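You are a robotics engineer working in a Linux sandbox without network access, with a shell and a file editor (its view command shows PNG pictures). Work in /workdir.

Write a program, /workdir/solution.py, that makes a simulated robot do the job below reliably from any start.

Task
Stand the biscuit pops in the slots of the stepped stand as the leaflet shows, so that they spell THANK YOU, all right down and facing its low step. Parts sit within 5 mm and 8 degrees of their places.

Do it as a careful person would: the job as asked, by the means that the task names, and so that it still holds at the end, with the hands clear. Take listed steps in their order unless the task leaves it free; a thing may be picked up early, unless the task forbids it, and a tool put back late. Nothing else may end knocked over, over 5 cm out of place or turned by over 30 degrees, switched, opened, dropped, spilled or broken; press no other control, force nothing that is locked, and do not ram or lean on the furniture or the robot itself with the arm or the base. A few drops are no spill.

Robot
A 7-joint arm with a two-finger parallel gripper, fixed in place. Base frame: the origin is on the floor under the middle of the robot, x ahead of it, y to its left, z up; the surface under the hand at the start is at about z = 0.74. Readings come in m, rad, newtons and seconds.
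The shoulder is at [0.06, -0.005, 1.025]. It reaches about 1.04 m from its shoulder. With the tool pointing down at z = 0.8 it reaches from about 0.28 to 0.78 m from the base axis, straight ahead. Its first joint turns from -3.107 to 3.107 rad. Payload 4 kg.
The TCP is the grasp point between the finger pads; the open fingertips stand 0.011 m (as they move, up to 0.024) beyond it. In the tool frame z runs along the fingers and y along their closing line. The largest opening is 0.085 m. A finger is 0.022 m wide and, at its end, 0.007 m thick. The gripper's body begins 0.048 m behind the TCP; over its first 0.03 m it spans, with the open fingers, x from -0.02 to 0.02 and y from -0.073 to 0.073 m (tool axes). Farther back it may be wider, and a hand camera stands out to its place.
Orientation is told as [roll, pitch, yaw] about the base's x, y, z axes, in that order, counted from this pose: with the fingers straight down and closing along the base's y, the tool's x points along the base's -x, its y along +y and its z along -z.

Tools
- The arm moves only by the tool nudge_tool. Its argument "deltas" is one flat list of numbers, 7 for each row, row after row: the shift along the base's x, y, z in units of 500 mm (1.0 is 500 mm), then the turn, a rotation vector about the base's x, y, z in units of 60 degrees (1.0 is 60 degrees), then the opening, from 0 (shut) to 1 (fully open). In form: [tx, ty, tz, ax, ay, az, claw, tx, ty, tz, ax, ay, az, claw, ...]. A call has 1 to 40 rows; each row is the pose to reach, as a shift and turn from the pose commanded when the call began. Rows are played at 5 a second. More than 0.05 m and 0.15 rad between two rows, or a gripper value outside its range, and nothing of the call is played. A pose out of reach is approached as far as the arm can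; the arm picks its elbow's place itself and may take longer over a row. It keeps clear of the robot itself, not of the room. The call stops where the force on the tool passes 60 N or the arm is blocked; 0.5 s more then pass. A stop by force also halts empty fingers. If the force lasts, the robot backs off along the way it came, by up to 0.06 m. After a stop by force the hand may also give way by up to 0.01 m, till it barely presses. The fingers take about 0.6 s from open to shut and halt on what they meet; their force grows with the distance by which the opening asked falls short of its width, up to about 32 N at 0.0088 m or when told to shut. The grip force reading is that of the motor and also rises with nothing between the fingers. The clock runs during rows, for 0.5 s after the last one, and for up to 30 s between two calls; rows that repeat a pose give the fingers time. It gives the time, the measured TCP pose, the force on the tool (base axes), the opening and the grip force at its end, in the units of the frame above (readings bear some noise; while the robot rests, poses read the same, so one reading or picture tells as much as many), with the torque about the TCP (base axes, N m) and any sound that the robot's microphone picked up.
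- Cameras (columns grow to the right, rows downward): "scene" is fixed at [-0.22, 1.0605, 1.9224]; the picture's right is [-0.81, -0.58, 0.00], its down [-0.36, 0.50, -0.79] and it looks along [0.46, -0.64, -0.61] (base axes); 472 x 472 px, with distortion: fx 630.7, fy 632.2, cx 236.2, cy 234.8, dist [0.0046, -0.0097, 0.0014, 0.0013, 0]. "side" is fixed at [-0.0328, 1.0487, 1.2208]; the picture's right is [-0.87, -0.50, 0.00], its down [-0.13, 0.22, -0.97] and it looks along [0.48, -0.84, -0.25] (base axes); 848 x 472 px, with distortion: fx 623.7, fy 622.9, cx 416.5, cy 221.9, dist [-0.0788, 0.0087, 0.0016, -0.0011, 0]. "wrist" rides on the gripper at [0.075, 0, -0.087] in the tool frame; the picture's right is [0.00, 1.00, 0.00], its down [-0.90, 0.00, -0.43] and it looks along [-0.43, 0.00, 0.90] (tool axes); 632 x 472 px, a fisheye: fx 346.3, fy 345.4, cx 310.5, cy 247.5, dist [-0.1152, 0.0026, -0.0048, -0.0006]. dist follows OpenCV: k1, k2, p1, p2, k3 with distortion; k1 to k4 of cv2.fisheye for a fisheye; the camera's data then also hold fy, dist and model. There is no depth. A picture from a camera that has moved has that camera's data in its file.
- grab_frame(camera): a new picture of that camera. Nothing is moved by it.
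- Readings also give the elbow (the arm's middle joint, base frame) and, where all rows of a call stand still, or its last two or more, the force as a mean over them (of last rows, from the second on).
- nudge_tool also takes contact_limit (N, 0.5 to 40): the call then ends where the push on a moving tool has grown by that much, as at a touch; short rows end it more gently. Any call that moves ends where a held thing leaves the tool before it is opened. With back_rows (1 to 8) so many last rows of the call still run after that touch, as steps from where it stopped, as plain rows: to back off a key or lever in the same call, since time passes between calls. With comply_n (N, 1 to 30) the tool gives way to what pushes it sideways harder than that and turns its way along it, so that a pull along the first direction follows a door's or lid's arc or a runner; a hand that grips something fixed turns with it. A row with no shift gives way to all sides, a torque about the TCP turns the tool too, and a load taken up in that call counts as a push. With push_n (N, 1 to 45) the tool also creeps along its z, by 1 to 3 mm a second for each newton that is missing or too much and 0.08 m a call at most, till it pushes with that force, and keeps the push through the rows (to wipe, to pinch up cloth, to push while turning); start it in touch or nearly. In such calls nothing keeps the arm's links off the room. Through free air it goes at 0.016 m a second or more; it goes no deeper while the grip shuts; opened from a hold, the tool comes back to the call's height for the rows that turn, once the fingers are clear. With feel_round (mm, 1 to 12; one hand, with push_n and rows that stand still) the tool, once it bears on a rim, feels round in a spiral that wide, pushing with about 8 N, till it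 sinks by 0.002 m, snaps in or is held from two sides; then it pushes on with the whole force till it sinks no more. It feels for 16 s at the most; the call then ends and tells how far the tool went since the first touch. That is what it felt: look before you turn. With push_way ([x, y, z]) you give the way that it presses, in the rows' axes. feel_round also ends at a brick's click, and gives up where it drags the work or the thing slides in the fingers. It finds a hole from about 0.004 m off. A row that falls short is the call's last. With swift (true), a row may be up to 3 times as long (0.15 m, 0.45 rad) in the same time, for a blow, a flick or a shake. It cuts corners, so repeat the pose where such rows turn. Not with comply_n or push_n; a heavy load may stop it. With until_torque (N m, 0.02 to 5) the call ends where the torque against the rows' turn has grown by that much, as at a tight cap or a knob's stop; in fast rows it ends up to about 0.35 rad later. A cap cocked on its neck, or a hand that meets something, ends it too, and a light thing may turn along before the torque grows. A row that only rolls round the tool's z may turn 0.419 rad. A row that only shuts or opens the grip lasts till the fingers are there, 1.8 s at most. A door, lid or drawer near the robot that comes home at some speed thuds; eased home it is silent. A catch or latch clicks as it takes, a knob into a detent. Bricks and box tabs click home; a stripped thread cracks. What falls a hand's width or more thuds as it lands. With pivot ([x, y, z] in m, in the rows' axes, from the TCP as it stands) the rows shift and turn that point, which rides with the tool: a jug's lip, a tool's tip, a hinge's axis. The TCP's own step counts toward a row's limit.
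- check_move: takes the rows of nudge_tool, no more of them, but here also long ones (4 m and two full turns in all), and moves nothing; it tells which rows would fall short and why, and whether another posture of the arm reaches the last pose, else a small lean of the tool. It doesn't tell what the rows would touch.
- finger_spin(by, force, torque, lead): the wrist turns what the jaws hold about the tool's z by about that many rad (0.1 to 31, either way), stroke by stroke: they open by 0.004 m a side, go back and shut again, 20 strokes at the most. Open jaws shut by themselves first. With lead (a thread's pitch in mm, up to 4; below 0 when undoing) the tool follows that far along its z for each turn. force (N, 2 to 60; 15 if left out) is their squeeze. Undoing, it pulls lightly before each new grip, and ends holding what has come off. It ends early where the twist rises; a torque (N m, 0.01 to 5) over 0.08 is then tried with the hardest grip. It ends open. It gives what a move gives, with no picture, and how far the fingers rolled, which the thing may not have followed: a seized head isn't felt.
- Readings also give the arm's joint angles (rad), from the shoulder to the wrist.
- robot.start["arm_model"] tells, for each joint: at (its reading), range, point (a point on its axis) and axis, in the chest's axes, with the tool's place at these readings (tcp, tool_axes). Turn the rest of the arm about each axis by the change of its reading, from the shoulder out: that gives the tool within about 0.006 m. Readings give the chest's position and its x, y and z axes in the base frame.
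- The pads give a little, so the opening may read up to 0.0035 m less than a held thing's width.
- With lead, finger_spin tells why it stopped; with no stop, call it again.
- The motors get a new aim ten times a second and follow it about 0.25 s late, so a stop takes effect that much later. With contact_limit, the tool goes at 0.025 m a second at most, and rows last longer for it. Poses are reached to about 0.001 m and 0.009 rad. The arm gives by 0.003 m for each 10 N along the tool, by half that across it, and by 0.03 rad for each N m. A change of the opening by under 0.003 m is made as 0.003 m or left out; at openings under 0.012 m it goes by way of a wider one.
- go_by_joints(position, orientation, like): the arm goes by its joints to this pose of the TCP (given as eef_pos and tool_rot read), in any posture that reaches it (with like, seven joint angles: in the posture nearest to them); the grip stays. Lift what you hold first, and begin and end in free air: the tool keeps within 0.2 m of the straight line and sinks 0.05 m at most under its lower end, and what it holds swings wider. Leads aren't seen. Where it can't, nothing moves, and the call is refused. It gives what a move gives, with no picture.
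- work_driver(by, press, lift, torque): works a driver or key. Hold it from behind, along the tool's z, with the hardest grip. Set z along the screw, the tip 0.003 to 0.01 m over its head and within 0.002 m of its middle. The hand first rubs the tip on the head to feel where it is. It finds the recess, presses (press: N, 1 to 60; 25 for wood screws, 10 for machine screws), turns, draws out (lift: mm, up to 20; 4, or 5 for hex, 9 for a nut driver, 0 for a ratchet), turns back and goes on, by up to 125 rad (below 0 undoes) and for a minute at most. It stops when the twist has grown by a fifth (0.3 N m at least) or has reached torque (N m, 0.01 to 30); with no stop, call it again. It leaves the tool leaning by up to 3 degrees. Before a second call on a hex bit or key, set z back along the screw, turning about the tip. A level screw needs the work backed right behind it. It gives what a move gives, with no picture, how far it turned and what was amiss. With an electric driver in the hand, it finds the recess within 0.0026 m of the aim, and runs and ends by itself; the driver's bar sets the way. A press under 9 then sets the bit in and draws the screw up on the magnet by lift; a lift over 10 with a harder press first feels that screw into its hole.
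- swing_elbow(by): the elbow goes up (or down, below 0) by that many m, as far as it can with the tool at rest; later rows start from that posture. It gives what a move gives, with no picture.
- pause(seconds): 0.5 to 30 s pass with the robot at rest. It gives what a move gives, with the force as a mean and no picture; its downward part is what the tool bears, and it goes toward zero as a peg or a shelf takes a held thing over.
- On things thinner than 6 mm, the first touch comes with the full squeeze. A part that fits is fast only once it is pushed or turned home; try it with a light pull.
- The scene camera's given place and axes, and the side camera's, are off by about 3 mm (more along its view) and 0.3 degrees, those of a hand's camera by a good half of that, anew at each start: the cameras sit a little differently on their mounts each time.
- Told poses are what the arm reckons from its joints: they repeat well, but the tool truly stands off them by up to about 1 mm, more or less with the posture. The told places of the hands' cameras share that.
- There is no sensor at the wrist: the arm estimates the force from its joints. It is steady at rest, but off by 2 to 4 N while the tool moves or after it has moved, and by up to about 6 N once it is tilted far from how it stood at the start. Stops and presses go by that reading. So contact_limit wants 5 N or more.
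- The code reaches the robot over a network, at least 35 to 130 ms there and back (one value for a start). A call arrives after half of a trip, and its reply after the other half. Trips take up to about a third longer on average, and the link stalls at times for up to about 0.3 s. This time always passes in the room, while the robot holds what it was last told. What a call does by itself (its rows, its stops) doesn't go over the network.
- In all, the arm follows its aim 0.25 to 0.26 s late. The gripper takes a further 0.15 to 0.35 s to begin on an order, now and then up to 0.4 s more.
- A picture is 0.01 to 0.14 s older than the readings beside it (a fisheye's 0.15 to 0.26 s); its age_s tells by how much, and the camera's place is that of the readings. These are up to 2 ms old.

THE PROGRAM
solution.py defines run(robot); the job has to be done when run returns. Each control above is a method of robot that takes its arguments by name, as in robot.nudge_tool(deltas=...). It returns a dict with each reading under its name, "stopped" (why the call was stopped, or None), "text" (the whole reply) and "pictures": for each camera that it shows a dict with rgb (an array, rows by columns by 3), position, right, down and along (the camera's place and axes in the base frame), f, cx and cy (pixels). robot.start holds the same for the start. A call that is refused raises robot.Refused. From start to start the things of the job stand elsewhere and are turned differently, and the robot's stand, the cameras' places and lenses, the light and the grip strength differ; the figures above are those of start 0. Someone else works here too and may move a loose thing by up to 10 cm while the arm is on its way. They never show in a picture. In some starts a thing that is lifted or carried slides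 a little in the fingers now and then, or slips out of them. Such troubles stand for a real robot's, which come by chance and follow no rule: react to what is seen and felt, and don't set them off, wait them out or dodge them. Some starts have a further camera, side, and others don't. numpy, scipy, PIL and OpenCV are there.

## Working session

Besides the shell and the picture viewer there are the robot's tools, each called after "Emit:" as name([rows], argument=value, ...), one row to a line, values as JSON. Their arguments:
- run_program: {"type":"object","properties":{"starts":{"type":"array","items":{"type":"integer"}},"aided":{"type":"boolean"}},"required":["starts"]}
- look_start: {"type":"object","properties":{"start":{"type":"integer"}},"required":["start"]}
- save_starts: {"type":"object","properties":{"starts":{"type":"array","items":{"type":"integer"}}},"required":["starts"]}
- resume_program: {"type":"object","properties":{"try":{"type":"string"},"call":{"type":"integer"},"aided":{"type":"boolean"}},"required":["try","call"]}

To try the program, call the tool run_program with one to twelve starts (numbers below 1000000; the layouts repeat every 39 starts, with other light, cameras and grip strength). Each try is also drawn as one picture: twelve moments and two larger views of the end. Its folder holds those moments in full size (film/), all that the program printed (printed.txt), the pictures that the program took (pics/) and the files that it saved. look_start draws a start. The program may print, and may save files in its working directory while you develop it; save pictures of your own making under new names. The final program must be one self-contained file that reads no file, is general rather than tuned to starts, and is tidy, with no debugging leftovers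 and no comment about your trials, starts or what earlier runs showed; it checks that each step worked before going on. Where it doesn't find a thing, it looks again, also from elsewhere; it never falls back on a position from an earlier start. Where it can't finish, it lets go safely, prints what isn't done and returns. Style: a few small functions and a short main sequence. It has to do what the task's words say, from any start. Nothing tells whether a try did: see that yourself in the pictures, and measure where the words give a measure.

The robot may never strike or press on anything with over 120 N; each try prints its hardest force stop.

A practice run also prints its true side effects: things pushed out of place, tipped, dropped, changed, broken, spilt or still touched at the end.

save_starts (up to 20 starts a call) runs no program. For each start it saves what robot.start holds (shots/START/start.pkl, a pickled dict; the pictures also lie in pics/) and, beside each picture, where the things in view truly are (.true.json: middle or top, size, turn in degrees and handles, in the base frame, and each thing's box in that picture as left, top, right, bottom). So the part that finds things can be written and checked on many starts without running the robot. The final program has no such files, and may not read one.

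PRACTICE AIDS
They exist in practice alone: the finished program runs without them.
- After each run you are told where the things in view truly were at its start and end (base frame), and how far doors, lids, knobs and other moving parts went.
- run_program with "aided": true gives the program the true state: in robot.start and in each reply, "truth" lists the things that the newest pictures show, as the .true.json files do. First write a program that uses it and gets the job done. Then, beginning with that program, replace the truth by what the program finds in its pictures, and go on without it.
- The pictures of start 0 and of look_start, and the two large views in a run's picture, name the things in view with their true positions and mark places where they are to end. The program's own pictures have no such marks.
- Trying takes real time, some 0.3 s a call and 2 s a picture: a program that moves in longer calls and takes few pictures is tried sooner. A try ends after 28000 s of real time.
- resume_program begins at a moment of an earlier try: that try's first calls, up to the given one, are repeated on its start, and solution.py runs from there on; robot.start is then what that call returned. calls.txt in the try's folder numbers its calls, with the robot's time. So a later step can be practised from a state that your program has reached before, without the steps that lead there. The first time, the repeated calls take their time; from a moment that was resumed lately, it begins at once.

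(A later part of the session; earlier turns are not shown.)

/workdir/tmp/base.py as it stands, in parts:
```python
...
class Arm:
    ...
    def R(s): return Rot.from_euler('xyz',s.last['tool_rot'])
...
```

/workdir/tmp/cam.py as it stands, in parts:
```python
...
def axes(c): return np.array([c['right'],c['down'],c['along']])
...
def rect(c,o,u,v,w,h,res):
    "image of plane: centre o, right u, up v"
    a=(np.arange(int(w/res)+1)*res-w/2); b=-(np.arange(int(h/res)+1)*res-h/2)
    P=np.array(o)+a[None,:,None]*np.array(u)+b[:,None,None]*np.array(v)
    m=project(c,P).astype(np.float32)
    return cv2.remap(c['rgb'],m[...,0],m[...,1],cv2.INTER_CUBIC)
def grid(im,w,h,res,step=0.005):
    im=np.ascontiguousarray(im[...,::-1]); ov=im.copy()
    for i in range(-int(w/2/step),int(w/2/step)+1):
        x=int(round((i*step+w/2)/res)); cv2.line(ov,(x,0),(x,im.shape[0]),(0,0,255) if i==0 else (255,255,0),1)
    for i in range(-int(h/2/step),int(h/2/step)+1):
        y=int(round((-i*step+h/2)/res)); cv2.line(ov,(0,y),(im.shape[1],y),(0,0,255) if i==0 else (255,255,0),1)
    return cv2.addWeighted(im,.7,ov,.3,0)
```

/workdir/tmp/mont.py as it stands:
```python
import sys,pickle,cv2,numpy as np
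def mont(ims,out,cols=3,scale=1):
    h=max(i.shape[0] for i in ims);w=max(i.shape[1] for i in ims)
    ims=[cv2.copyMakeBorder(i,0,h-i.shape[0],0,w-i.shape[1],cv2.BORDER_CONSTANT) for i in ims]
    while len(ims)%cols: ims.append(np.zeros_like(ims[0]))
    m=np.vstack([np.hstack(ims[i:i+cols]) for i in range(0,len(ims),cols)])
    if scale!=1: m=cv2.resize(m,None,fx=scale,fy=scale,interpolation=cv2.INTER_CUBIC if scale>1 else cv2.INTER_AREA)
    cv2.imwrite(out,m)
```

```bash
cd /workdir; cut -c1-260 runs/005_start0/printed.txt | grep -v '^\(chest\|elbow\|joint\|time\|eef\|tool\|force\|wrist\|opening\|grip\)' | head -90
python3 -c "
import sys;sys.path.insert(0,'tmp')
from mont import *
def L(k):
    p=pickle.load(open(f'runs/005_start0/f{k}.pkl','rb'))['pictures']
    if 'wrist' in p: return np.ascontiguousarray(p['wrist']['rgb'][::-1,::-1,::-1])
    return np.ascontiguousarray(list(p.values())[0]['rgb'][...,::-1])
mont([L(k) for k in [6,7,8,9,12,14,15,16,20]],'tmp/a.png');mont([L(k) for k in [0,2,4,10,11,13]],'tmp/b.png',2)
"
```

```text
 t 6.8 p [0.1995, 0.5993, 1.1003] r [-0.007, 0.0, 2.092] F [0.4, 0.8, -0.1] T [-0.12, 0.04, 0.04] o 0.0 22.5 None
pic 0 side shut
pic 1 wrist 
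 t 9.3 p [0.1996, 0.5993, 1.1004] r [-0.007, 0.0, 2.092] F [0.5, 0.8, -0.1] T [-0.12, 0.05, 0.05] o 0.0108 0.1 None
pic 2 side 11
pic 3 wrist 
 t 11.8 p [0.1996, 0.5993, 1.1004] r [-0.007, 0.0, 2.092] F [0.4, 0.8, -0.1] T [-0.13, 0.04, 0.04] o 0.02 0.0 None
pic 4 side 20
pic 5 wrist 
above t 22.5 p [0.6521, -0.3675, 0.8856] r [-0.003, 0.002, 1.569] F [2.0, 0.3, 0.1] T [0.03, 0.31, 0.04] o 0.0248 0.1 None
pic 6 wrist 
down t 24.9 p [0.6524, -0.3674, 0.8478] r [-0.002, 0.004, 1.567] F [0.5, 0.2, 0.2] T [-0.04, 0.18, 0.01] o 0.0248 0.1 None
pic 7 wrist 
shut t 26.8 p [0.6517, -0.3673, 0.8481] r [0.0, -0.002, 1.574] F [2.3, 0.1, -0.6] T [0.0, 0.31, 0.09] o 0.0084 32.1 None
pic 8 wrist 
[{'name': 'flower biscuit pop', 'centre': [0.652, -0.368, 0.794], 'size': [0.044, 0.009, 0.094], 'yaw': -90.0, 'tilt': 1, 'foot_top_z': [0.747, 0.841]}]
lift t 28.5 p [0.6523, -0.3671, 0.8881] r [0.0, -0.002, 1.574] F [1.4, 1.1, -0.1] T [-0.16, 0.27, -0.08] o 0.008 31.9 None
pic 9 wrist 
[{'name': 'flower biscuit pop', 'centre': [0.652, -0.367, 0.834], 'size': [0.044, 0.009, 0.094], 'yaw': -90.0, 'tilt': 0, 'foot_top_z': [0.787, 0.881]}]
shown t 38.9 p [0.2608, 0.5011, 1.0948] r [-0.002, -0.002, 0.658] F [0.9, 0.5, 0.4] T [-0.06, 0.15, -0.03] o 0.008 31.0 None
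pic 10 side 
[{'name': 'flower biscuit pop', 'centre': [0.263, 0.501, 1.041], 'size': [0.044, 0.009, 0.094], 'yaw': -142.0, 'tilt': 0, 'foot_top_z': [0.993, 1.088]}]
pic 11 scene 
pic 12 wrist 
pic 13 side 
[{'name': 'flower biscuit pop', 'centre': [0.202, 0.6, 1.045], 'size': [0.044, 0.009, 0.094], 'yaw': -60.0, 'tilt': 0, 'foot_top_z': [0.997, 1.092]}]
over t 51.0 p [0.6722, -0.0118, 0.9618] r [0.0, 0.002, 1.672] F [1.1, 0.4, -0.2] T [-0.08, 0.22, 0.1] o 0.008 31.5 None
pic 14 wrist 
[ 0.67175772 -0.01213333  0.        ] [{'name': 'flower biscuit pop', 'centre': [0.672, -0.012, 0.907], 'size': [0.044, 0.009, 0.094], 'yaw': -84.0, 'tilt': 0, 'foot_top_z': [0.86, 0.954]}]
over t 52.2 p [0.6723, -0.0119, 0.9554] r [0.0, 0.002, 1.672] F [0.8, 0.3, 0.4] T [-0.03, 0.26, 0.05] o 0.008 32.1 None
pic 15 wrist 
3 t 53.9 p [0.6714, -0.0125, 0.9486] r [-0.005, -0.004, 1.663] F [1.0, 0.0, 0.0] T [-0.1, 0.15, -0.08] o 0.008 31.7 None
6 t 54.9 p [0.6717, -0.0126, 0.9466] r [0.002, 0.0, 1.672] F [0.2, 0.2, -0.4] T [-0.06, 0.15, -0.02] o 0.008 31.6 None
9 t 56.1 p [0.6722, -0.0118, 0.9434] r [0.002, 0.0, 1.672] F [0.3, -0.2, 0.3] T [0.02, 0.17, 0.0] o 0.008 31.9 None
12 t 57.4 p [0.6719, -0.0116, 0.9393] r [0.002, 0.0, 1.672] F [1.7, 0.9, -0.5] T [-0.09, 0.32, 0.02] o 0.008 31.4 None
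15 t 58.5 p [0.6712, -0.0122, 0.9372] r [0.002, 0.0, 1.672] F [0.8, 1.2, -1.2] T [-0.07, 0.28, 0.13] o 0.008 32.0 None
18 t 59.7 p [0.6719, -0.0128, 0.9345] r [-0.004, -0.005, 1.663] F [-0.6, 0.8, 0.1] T [-0.08, 0.38, 0.11] o 0.008 32.0 None
21 t 61.0 p [0.6719, -0.0112, 0.9299] r [-0.007, 0.004, 1.672] F [0.2, -0.1, -0.1] T [0.14, 0.29, 0.04] o 0.008 31.6 None
24 t 62.0 p [0.6723, -0.0124, 0.9295] r [0.005, -0.002, 1.672] F [0.3, 1.5, 1.7] T [-0.03, 0.28, 0.08] o 0.008 32.1 None
27 t 63.3 p [0.6716, -0.0119, 0.9296] r [0.0, 0.005, 1.672] F [-0.4, 1.3, 8.0] T [0.03, 0.41, 0.1] o 0.008 31.1 None
30 t 64.6 p [0.672, -0.0122, 0.9295] r [0.0, 0.004, 1.672] F [0.2, 0.8, 0.3] T [0.01, 0.26, 0.08] o 0.008 31.6 stopped in row 4: the force on the tool changed by as much as was asked; the commanded pose now lies on the row's line, as far along as the tool got
stopped in row 4: the force on the tool changed by as much as was asked; the commanded pose now lies on the row's line, as far along as the tool got
pic 16 wrist 
[{'name': 'flower biscuit pop', 'centre': [0.672, -0.013, 0.875], 'size': [0.044, 0.009, 0.094], 'yaw': -84.0, 'tilt': 1, 'foot_top_z': [0.828, 0.922]}]
pic 17 side 
open t 67.0 p [0.6721, -0.0122, 0.9295] r [0.0, 0.004, 1.672] F [0.8, 0.6, -0.5] T [-0.01, 0.22, 0.09] o 0.018 0.0 None
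pic 18 wrist 
[{'name': 'flower biscuit pop', 'centre': [0.67, -0.013, 0.875], 'size': [0.044, 0.009, 0.094], 'yaw': -84.0, 'tilt': 3, 'foot_top_z': [0.828, 0.922]}] [{'name': 'flower biscuit pop', 'centre': [0.67, -0.013, 0.875], 'size': [0.044, 0.009, 0.094], 'yaw': -84.0
pic 19 side 
pic 20 wrist 
[{'name': 'flower biscuit pop', 'centre': [0.67, -0.013, 0.875], 'size': [0.044, 0.009, 0.094], 'yaw': -84.0, 'tilt': 3, 'foot_top_z': [0.828, 0.922]}] [{'name': 'flower biscuit pop', 'centre': [0.67, -0.013, 0.875], 'size': [0.044, 0.009, 0.094], 'yaw': -84.0
above t 74.2 p [0.6508, -0.2504, 0.8848] r [0.005, 0.003, 1.565] F [2.1, 0.7, 0.8] T [-0.17, 0.44, -0.03] o 0.0248 0.1 None
pic 21 wrist 
down t 76.6 p [0.6515, -0.2509, 0.8481] r [0.0, -0.001, 1.572] F [0.6, 0.3, 0.4] T [-0.01, 0.12, 0.1] o 0.0248 0.0 None
pic 22 wrist 
shut t 78.3 p [0.651, -0.2514, 0.8481] r [0.0, -0.001, 1.572] F [0.7, 0.8, 0.7] T [-0.05, 0.08, 0.0] o 0.0096 31.9 None
pic 23 wrist 
[{'name': 'letter a biscuit pop', 'centre': [0.651, -0.251, 0.794], 'size': [0.044, 0.011, 0.096], 'yaw': -89.0, 'tilt': 1, 'foot_top_z': [0.746, 0.842]}]
lift t 80.1 p [0.6504, -0.2504, 0.8879] r [0.002, 0.004, 1.565] F [0.9, 0.6, 0.4] T [-0.02, 0.11, -0.02] o 0.0096 31.7 None
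pic 24 wrist 
[{'name': 'letter a biscuit pop', 'centre': [0.651, -0.25, 0.834], 'size': [0.044, 0.011, 0.096], 'yaw': -90.0, 'tilt': 1, 'foot_top_z': [0.786, 0.882]}]
shown t 88.4 p [0.2616, 0.5004, 1.0936] r [-0.002, 0.0, 0.651] F [0.2, -0.6, -0.2] T [0.17, 0.02, -0.05] o 0.0096 31.8 None
pic 25 side 
[{'name': 'letter a biscuit pop', 'centre': [0.264, 0.5, 1.04], 'size': [0.044, 0.011, 0.096], 'yaw': -142.0, 'tilt': 1, 'foot_top_z': [0.992, 1.088]}]
pic 26 scene 
pic 27 wrist 
pic 28 side 
[{'name': 'letter a biscuit pop', 'centre': [0.201, 0.601, 1.046], 'size': [0.044, 0.011, 0.096], 'yaw': -60.0, 'tilt': 1, 'foot_top_z': [0.998, 1.095]}]
over t 100.6 p [0.6219, -0.0175, 0.9215] r [0.0, 0.002, 1.67] F [1.4, 1.2, 0.5] T [-0.24, 0.18, -0.13] o 0.0096 32.0 None
pic 29 wrist 
[ 0.62200494 -0.01709932  0.        ] [{'name': 'letter a biscuit pop', 'centre': [0.623, -0.018, 0.868], 'size': [0.044, 0.011, 0.096], 'yaw': -84.0, 'tilt': 1, 'foot_top_z': [0.819, 0.916]}]
over t 101.8 p [0.6217, -0.0161, 0.9151] r [0.0, 0.002, 1.67] F [0.9, 0.9, 0.3] T [-0.09, 0.18, -0.04] o 0.0096 32.3 None
pic 30 wrist 
3 t 103.5 p [0.6228, -0.0182, 0.9116] r [0.0, -0.007, 1.67] F [0.1, 0.2, 5.7] T [0.06, 0.26, -0.02] o 0.0096 31.9 None
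6 t 104.7 p [0.6225, -0.0173, 0.9115] r [-0.011, 0.003, 1.668] F [-0.2, -0.7, 13.3] T [0.15, 0.25, -0.03] o 0.0096 31.7 None
9 t 106.2 p [0.6233, -0.0176, 0.9069] r [-0.002, 0.004, 1.677] F [1.1, 0.3, 18.9] T [-0.1, 0.28, 0.14] o 0.0096 31.8 None
12 t 107.6 p [0.6205, -0.0154, 0.8875] r [0.012, -0.003, 1.667] F [1.1, 0.4, -0.5] T [0.07, 0.25, 0.02] o 0.0092 31.5 None
15 t 109.3 p [0.6209, -0.0165, 0.8966] r [0.002, -0.005, 1.667] F [-0.6, 1.6, -0.7] T [0.13, 0.25, 0.06] o 0.0096 31.4 None
18 t 110.3 p [0.6217, -0.0166, 0.8958] r [0.003, -0.007, 1.677] F [-2.0, 3.6, 2.3] T [0.1, 0.3, -0.02] o 0.0096 31.7 None
21 t 111.5 p [0.6219, -0.0176, 0.8918] r [0.002, 0.002, 1.668] F [-3.0, 3.2, 2.9] T [0.16, 0.36, 0.0] o 0.0096 31.7 None
24 t 112.8 p [0.6221, -0.018, 0.8877] r [0.003, 0.003, 1.668] F [-4.2, 3.2, 2.1] T [-0.14, 0.29, -0.08] o 0.0092 31.7 None
27 t 113.8 p [0.6217, -0.0181, 0.8844] r [0.0, 0.007, 1.668] F [-2.5, 2.1, 1.0] T [-0.2, 0.18, 0.01] o 0.0092 31.5 None
30 t 114.8 p [0.6216, -0.0178, 0.8813] r [0.0, 0.002, 1.674] F [-1.8, 0.0, 0.5] T [-0.19, 0.21, -0.02] o 0.0092 32.3 None
33 t 116.0 p [0.6218, -0.0176, 0.881] r [0.002, 0.002, 1.67] F [-3.8, -0.5, 3.3] T [-0.27, 0.38, 0.01] o 0.0092 31.6 None
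36 t 117.3 p [0.6218, -0.0182, 0.881] r [0.002, 0.002, 1.669] F [0.2, 0.3, -0.9] T [-0.12, 0.23, -0.12] o 0.0092 31.7 stopped in row 3: the force on the tool changed by as much as was asked; the commanded pose now lies on the row's line, as far along as the to
stopped in row 3: the force on the tool changed by as much as was asked; the commanded pose now lies on the row's line, as far along as the tool got
pic 31 wrist 
[{'name': 'letter a biscuit pop', 'centre': [0.622, -0.018, 0.836], 'size': [0.044, 0.011, 0.096], 'yaw': -84.0, 'tilt': 0, 'foot_top_z': [0.788, 0.884]}]
pic 32 side 
open t 119.7 p [0.6222, -0.0172, 0.8808] r [0.0, 0.002, 1.67] F [-1.5, 0.7, -0.3] T [-0.13, 0.12, -0.02] o 0.018 0.0 None
```

View /workdir/tmp/a.png

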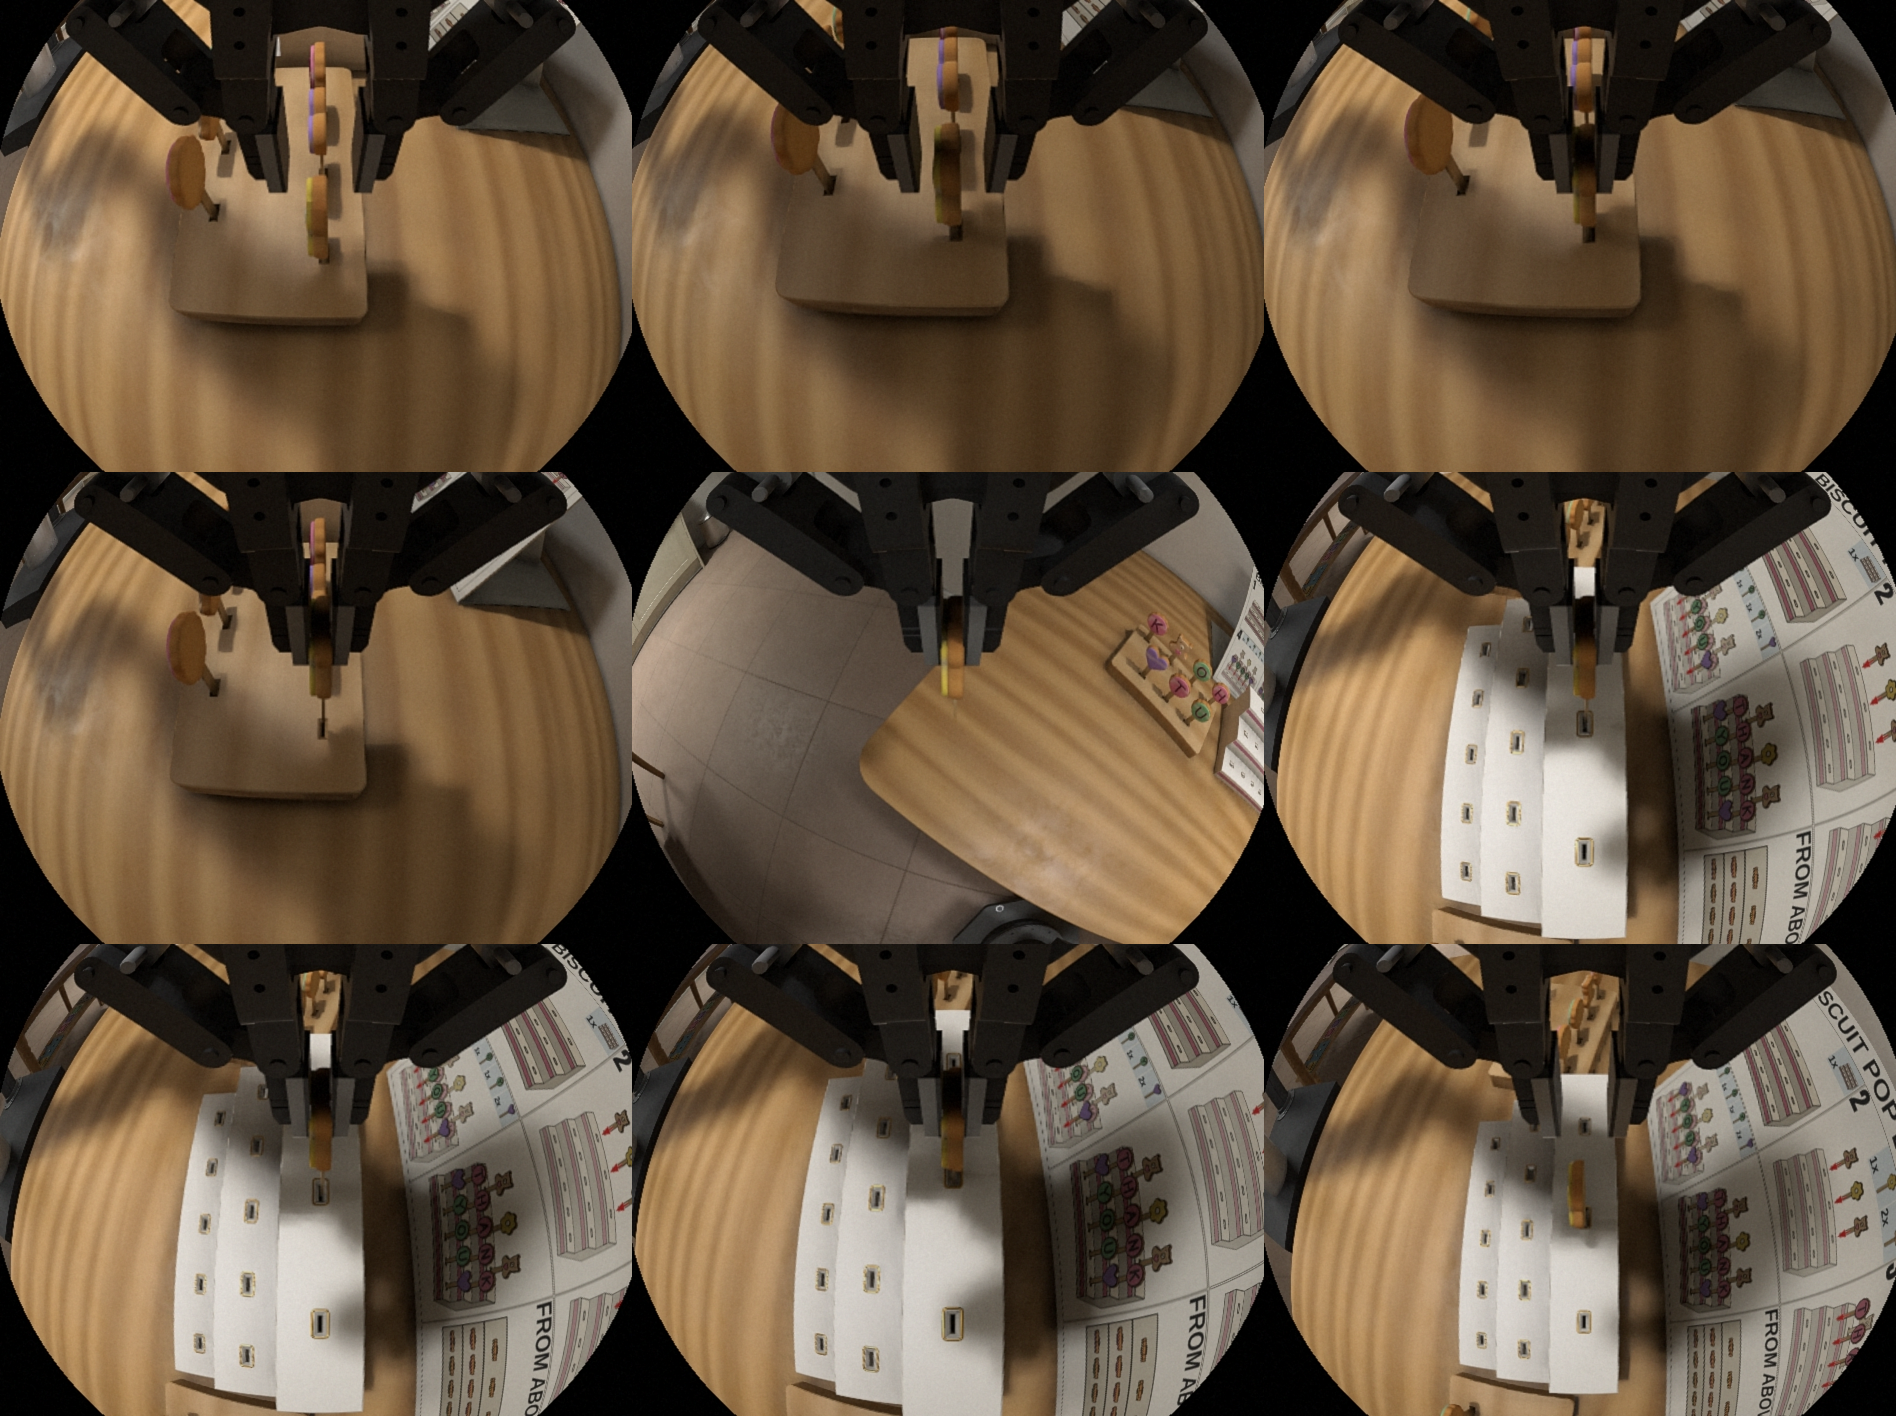

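View /workdir/tmp/b.png

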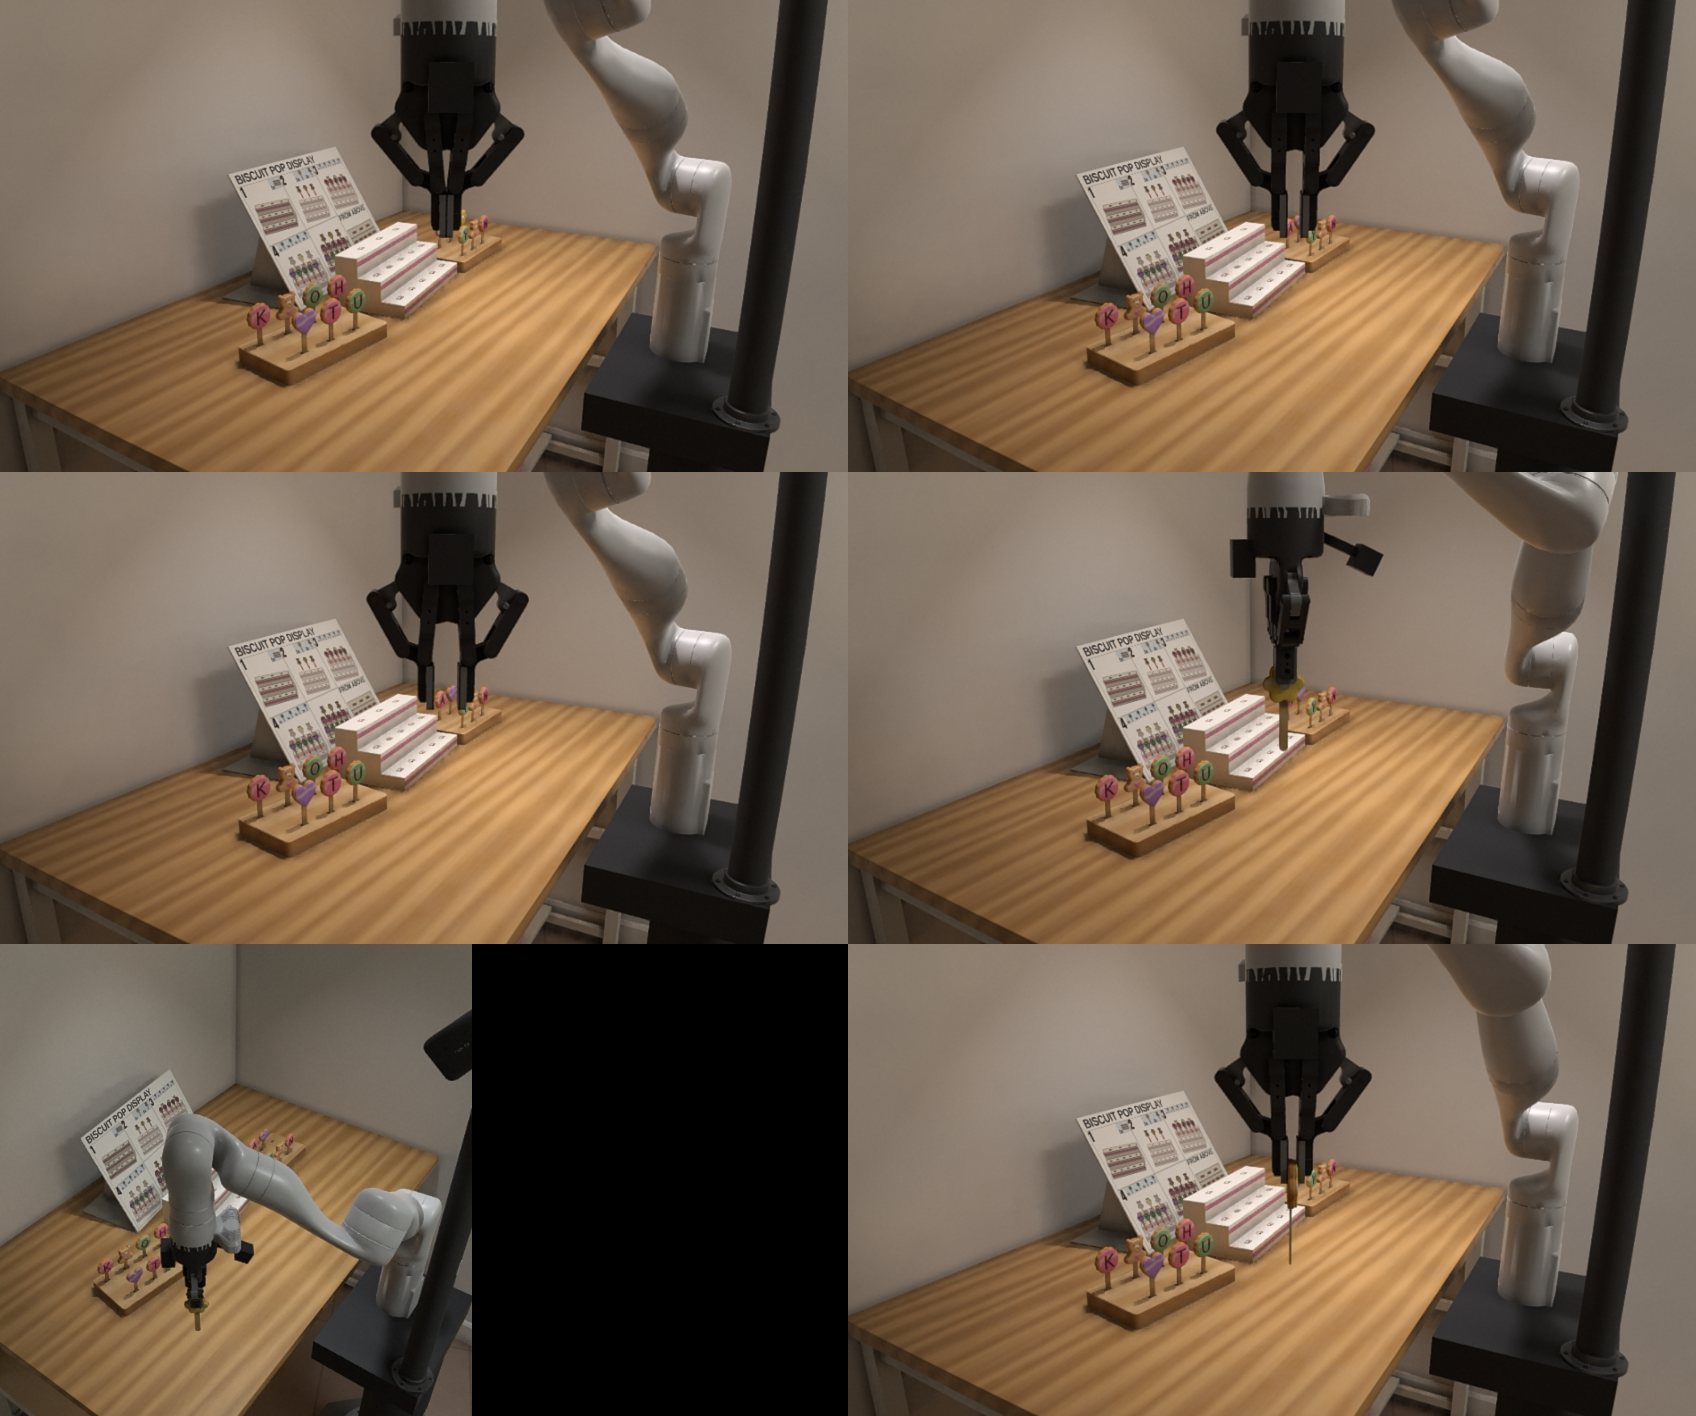

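```bash
cd /workdir; cat > tmp/t2.py <<'E'
import sys;sys.path.insert(0,'tmp')
from cam import *; from mont import mont
from scipy.spatial.transform import Rotation as Rot
F=lambda k:pickle.load(open(f'runs/005_start0/f{k}.pkl','rb'))
def L(k): return list(F(k)['pictures'].values())[0]
mont([np.ascontiguousarray(L(k)['rgb'][::-1,::-1,::-1][80:290,280:360]) for k in [9,14,15,24,29,30]],'tmp/a.png',6,4)
ims=[]
for k in [2,4,13,28,10,25]:
    s=F(k)['state'];R=Rot.from_euler('xyz',s['tool_rot']).as_matrix()
    u=R[:,1] if k not in(10,25) else R[:,0]
    ims.append(grid(rect(L(k),np.array(s['eef_pos'])+[0,0,-.01],u,R[:,2],.15,.22,.00025),.15,.22,.00025,.01))
mont(ims,'tmp/b.png',3)
for k in [9,14,29]:
    s=F(k)['state'];R=Rot.from_euler('xyz',s['tool_rot']).as_matrix()@np.diag([-1,1,-1]);c=L(k)
    print((c['position']-s['eef_pos'])@R,axes(c)@R)
E
python3 tmp/t2.py
```

```text
[ 0.07492386  0.0002406  -0.08795002] [[ 1.90314438e-04  1.00000576e+00 -3.00038663e-03]
 [-9.03360609e-01 -1.19131885e-03 -4.28994138e-01]
 [-4.29005064e-01  2.71983890e-03  9.03359816e-01]]
[ 0.07517168 -0.00012369 -0.08764983] [[ 2.70729727e-04  1.00004381e+00 -2.39946334e-03]
 [-9.02484590e-01 -7.69729664e-04 -4.30805830e-01]
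 [-4.30820058e-01  2.16736288e-03  9.02540166e-01]]
[ 0.07462422  0.00017434 -0.08765093] [[ 1.06540977e-03  1.00002194e+00 -1.69787258e-03]
 [-9.02904631e-01  1.91372265e-04 -4.29806668e-01]
 [-4.29801243e-01  1.92042312e-03  9.02942204e-01]]
```

View /workdir/tmp/a.png

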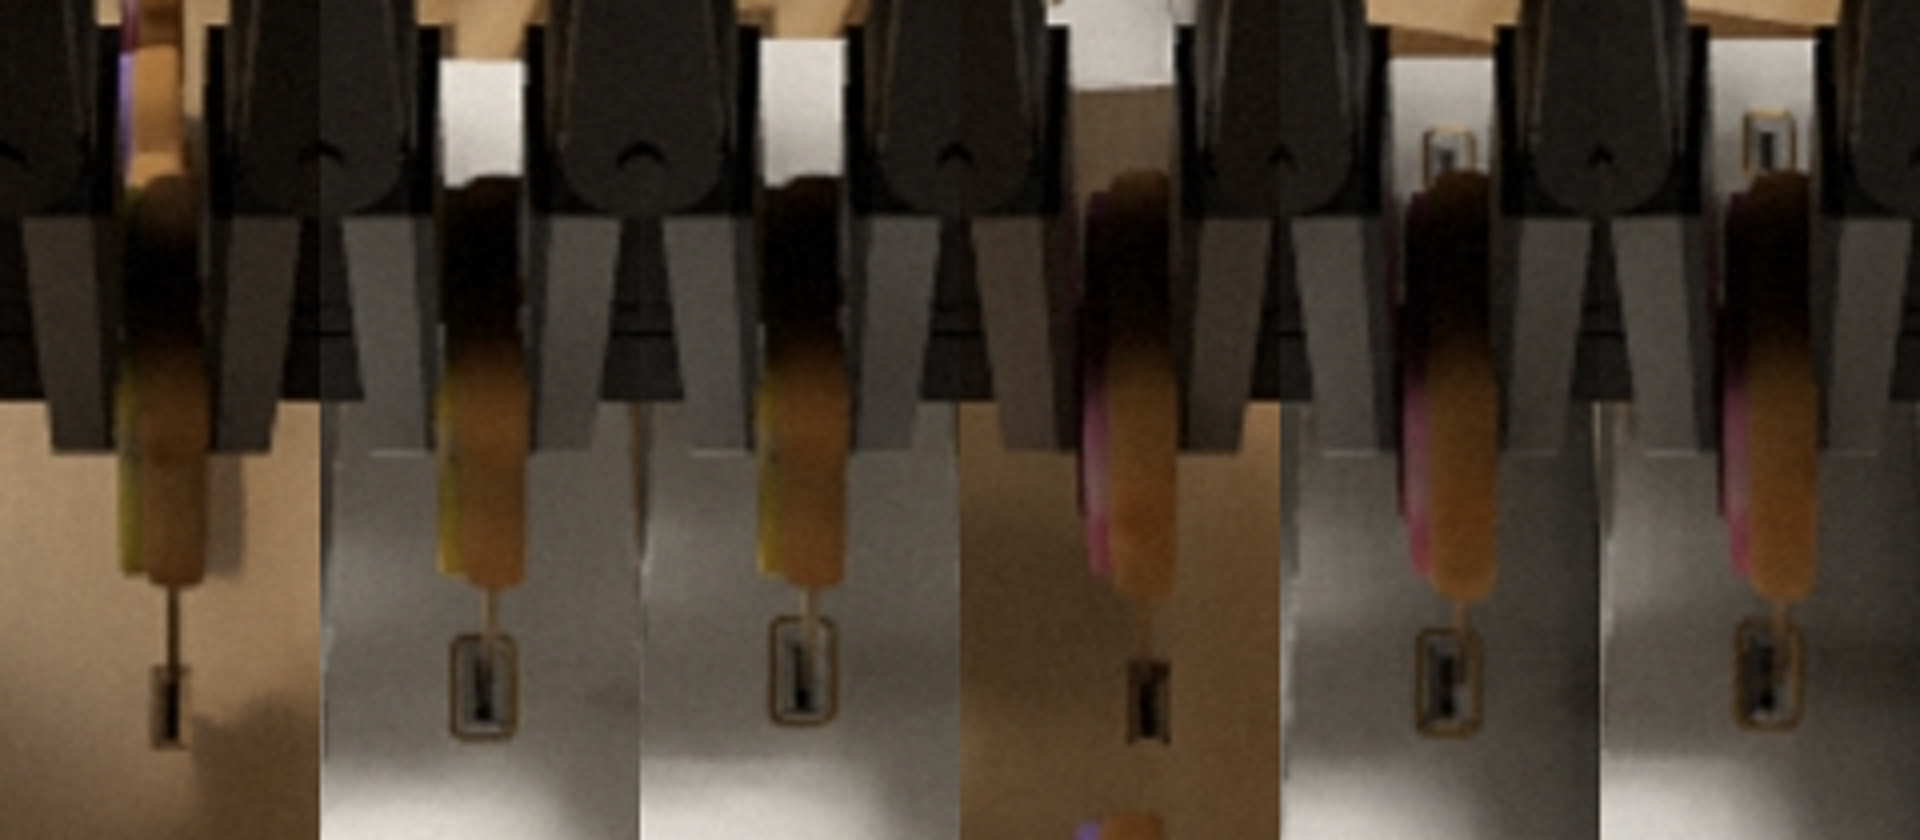

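View /workdir/tmp/b.png

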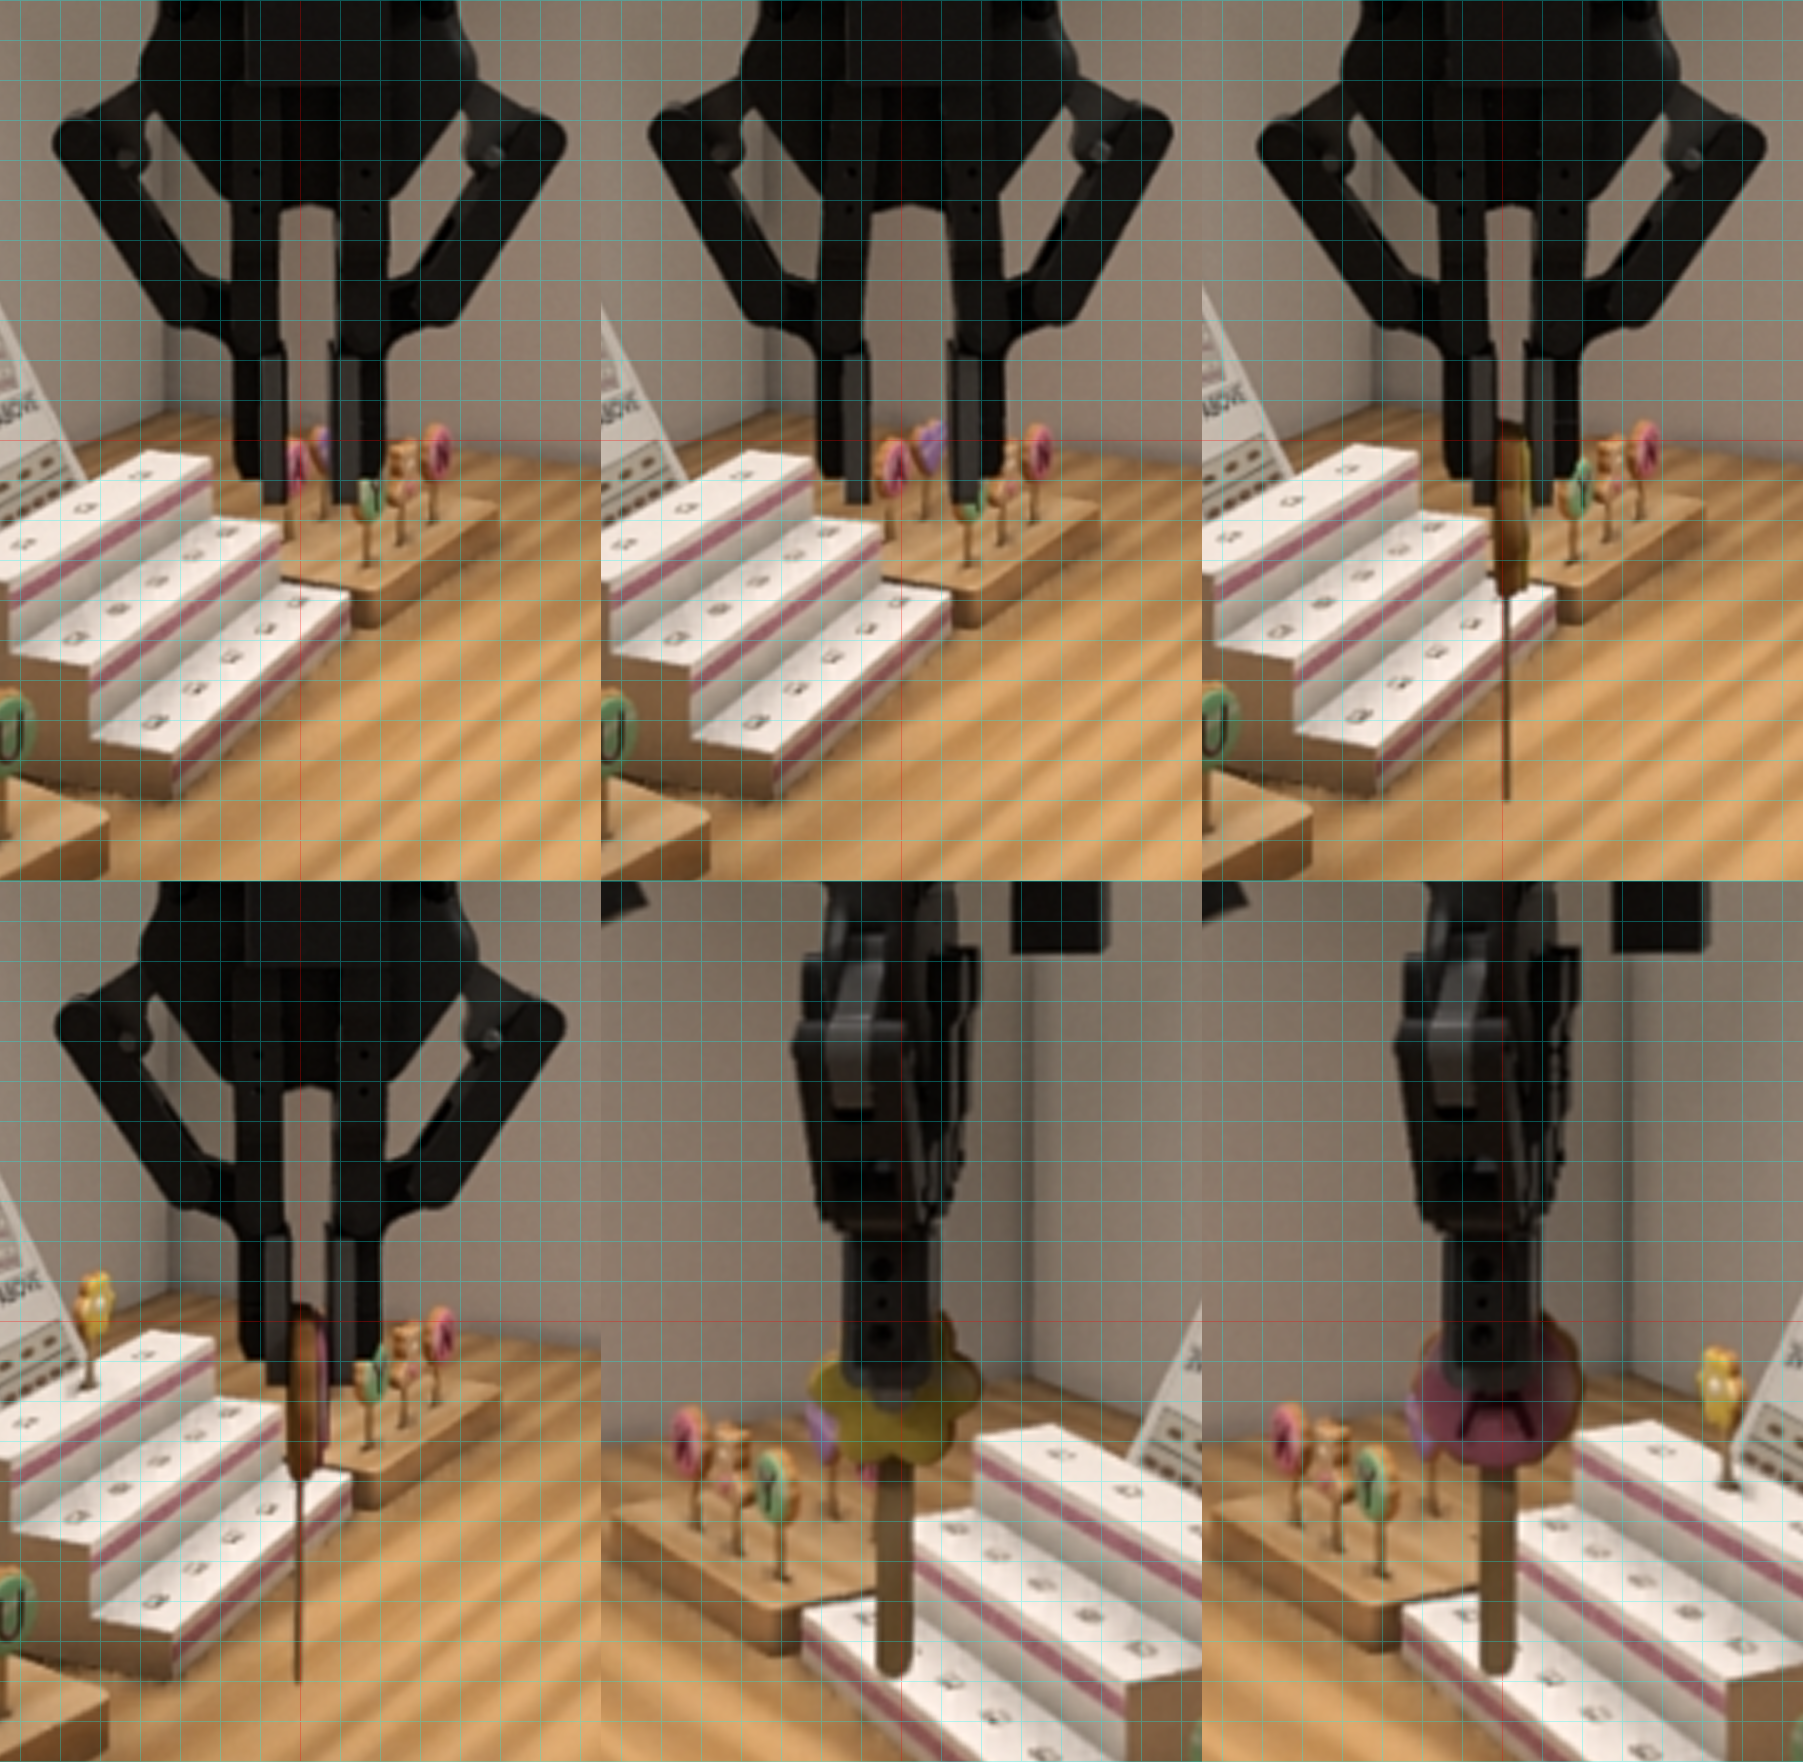

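```bash
cd /workdir; cat > tmp/reach.py <<'E'
import json,numpy as np
ROWS=[(.05,.85,['teddy','flower','teddy'],.08),(0,.81,list('thank'),.054),(-.05,.77,['heart','y','o','u','heart'],.054)]
def reach(c,h,s,t):
    l=np.array([-np.sin(h),np.cos(h),0]);up=np.array([0,0,1])*np.cos(t)-s*l*np.sin(t)
    return np.linalg.norm(c+up*(.3095+.028)-[.06,0,1.025])
for st in range(39):
    th={}
    for c in ['scene','wrist','side']:
        for t in json.load(open(f'shots/{st}/pics/000_{c}.true.json'))['things']: th[(t['name'],tuple(t['centre']))]=t
    S=[t for t in th.values() if t['name']=='stepped stand'][0];H=np.radians(S['yaw']+90)
    v=np.array([np.cos(H),np.sin(H),0]);l=np.array([-np.sin(H),np.cos(H),0]);out=[]
    for t in th.values():
        if 'biscuit' not in t['name']: continue
        n=t['name'].replace(' biscuit pop','').replace('letter ','');h=np.radians(t['yaw']+90);s=1 if t['centre'][1]>S['centre'][1] else -1
        for b,z,names,p in ROWS:
            if n in names:
                i=names.index(n) if s>0 else len(names)-1-names[::-1].index(n)
                slot=np.array([*S['centre'][:2],z+.074+.008])+v*b+l*p*((len(names)-1)/2-i)
        c=np.array([*t['centre'][:2],.82]);vv=np.array([np.cos(h),np.sin(h),0])
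        best=None
        for T in range(0,31,2):
            r=max(reach(c+[0,0,.03],h,s,np.radians(T)),reach(c+[0,0,.104]-.03*vv,h,s,np.radians(T)),reach(slot,H,s,np.radians(T)))
            if best is None or r<best[0]: best=(r,T)
            if r<.722: break
        if best[1] or best[0]>.722: out.append(f'{n}:{best[1]}/{best[0]:.3f}')
    print(st,out)
E
python3 tmp/reach.py
```

```text
0 []
1 []
2 ['flower:10/0.720', 'k:2/0.719']
3 ['flower:22/0.720', 'a:2/0.722', 'k:8/0.718', 'heart:12/0.721']
4 ['teddy:2/0.721', 'k:12/0.718']
5 ['teddy:12/0.719', 'flower:6/0.719', 'k:20/0.718', 'o:2/0.720']
6 ['teddy:6/0.717', 'flower:14/0.719', 'k:14/0.719', 'heart:4/0.721']
7 ['teddy:6/0.720', 'k:16/0.717']
8 ['teddy:2/0.721', 'flower:6/0.719', 'k:12/0.718']
9 []
10 []
11 ['teddy:2/0.721', 'flower:6/0.719', 'k:12/0.719']
12 []
13 ['flower:16/0.716', 'heart:6/0.718']
14 []
15 ['teddy:12/0.719', 'flower:6/0.719', 'k:20/0.721', 'o:2/0.720']
16 ['flower:18/0.716', 'heart:8/0.719']
17 ['teddy:2/0.721', 'flower:6/0.719', 'k:12/0.718']
18 ['flower:4/0.721']
19 ['flower:12/0.720', 'k:8/0.718', 'heart:2/0.721']
20 ['teddy:4/0.717', 'k:12/0.720']
21 ['teddy:4/0.717', 'k:14/0.714']
22 ['teddy:10/0.719', 'k:18/0.720']
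23 ['k:2/0.718']
24 ['flower:10/0.720', 'k:6/0.717', 'heart:2/0.715']
25 ['teddy:6/0.717', 'flower:10/0.716', 'k:14/0.719']
26 ['k:6/0.720']
27 ['k:4/0.720']
28 []
29 ['flower:8/0.716']
30 ['teddy:16/0.719', 'k:26/0.715', 'heart:4/0.721', 'o:6/0.721']
31 ['flower:8/0.716']
32 ['teddy:2/0.717', 'flower:10/0.717', 'k:10/0.720']
33 ['teddy:6/0.717', 'flower:4/0.722', 'k:14/0.720']
34 ['flower:14/0.717', 'heart:4/0.720']
35 ['teddy:12/0.719', 'flower:2/0.721', 'k:20/0.721', 'o:2/0.721']
36 ['k:4/0.720']
37 ['k:6/0.721']
38 ['k:8/0.721']
```

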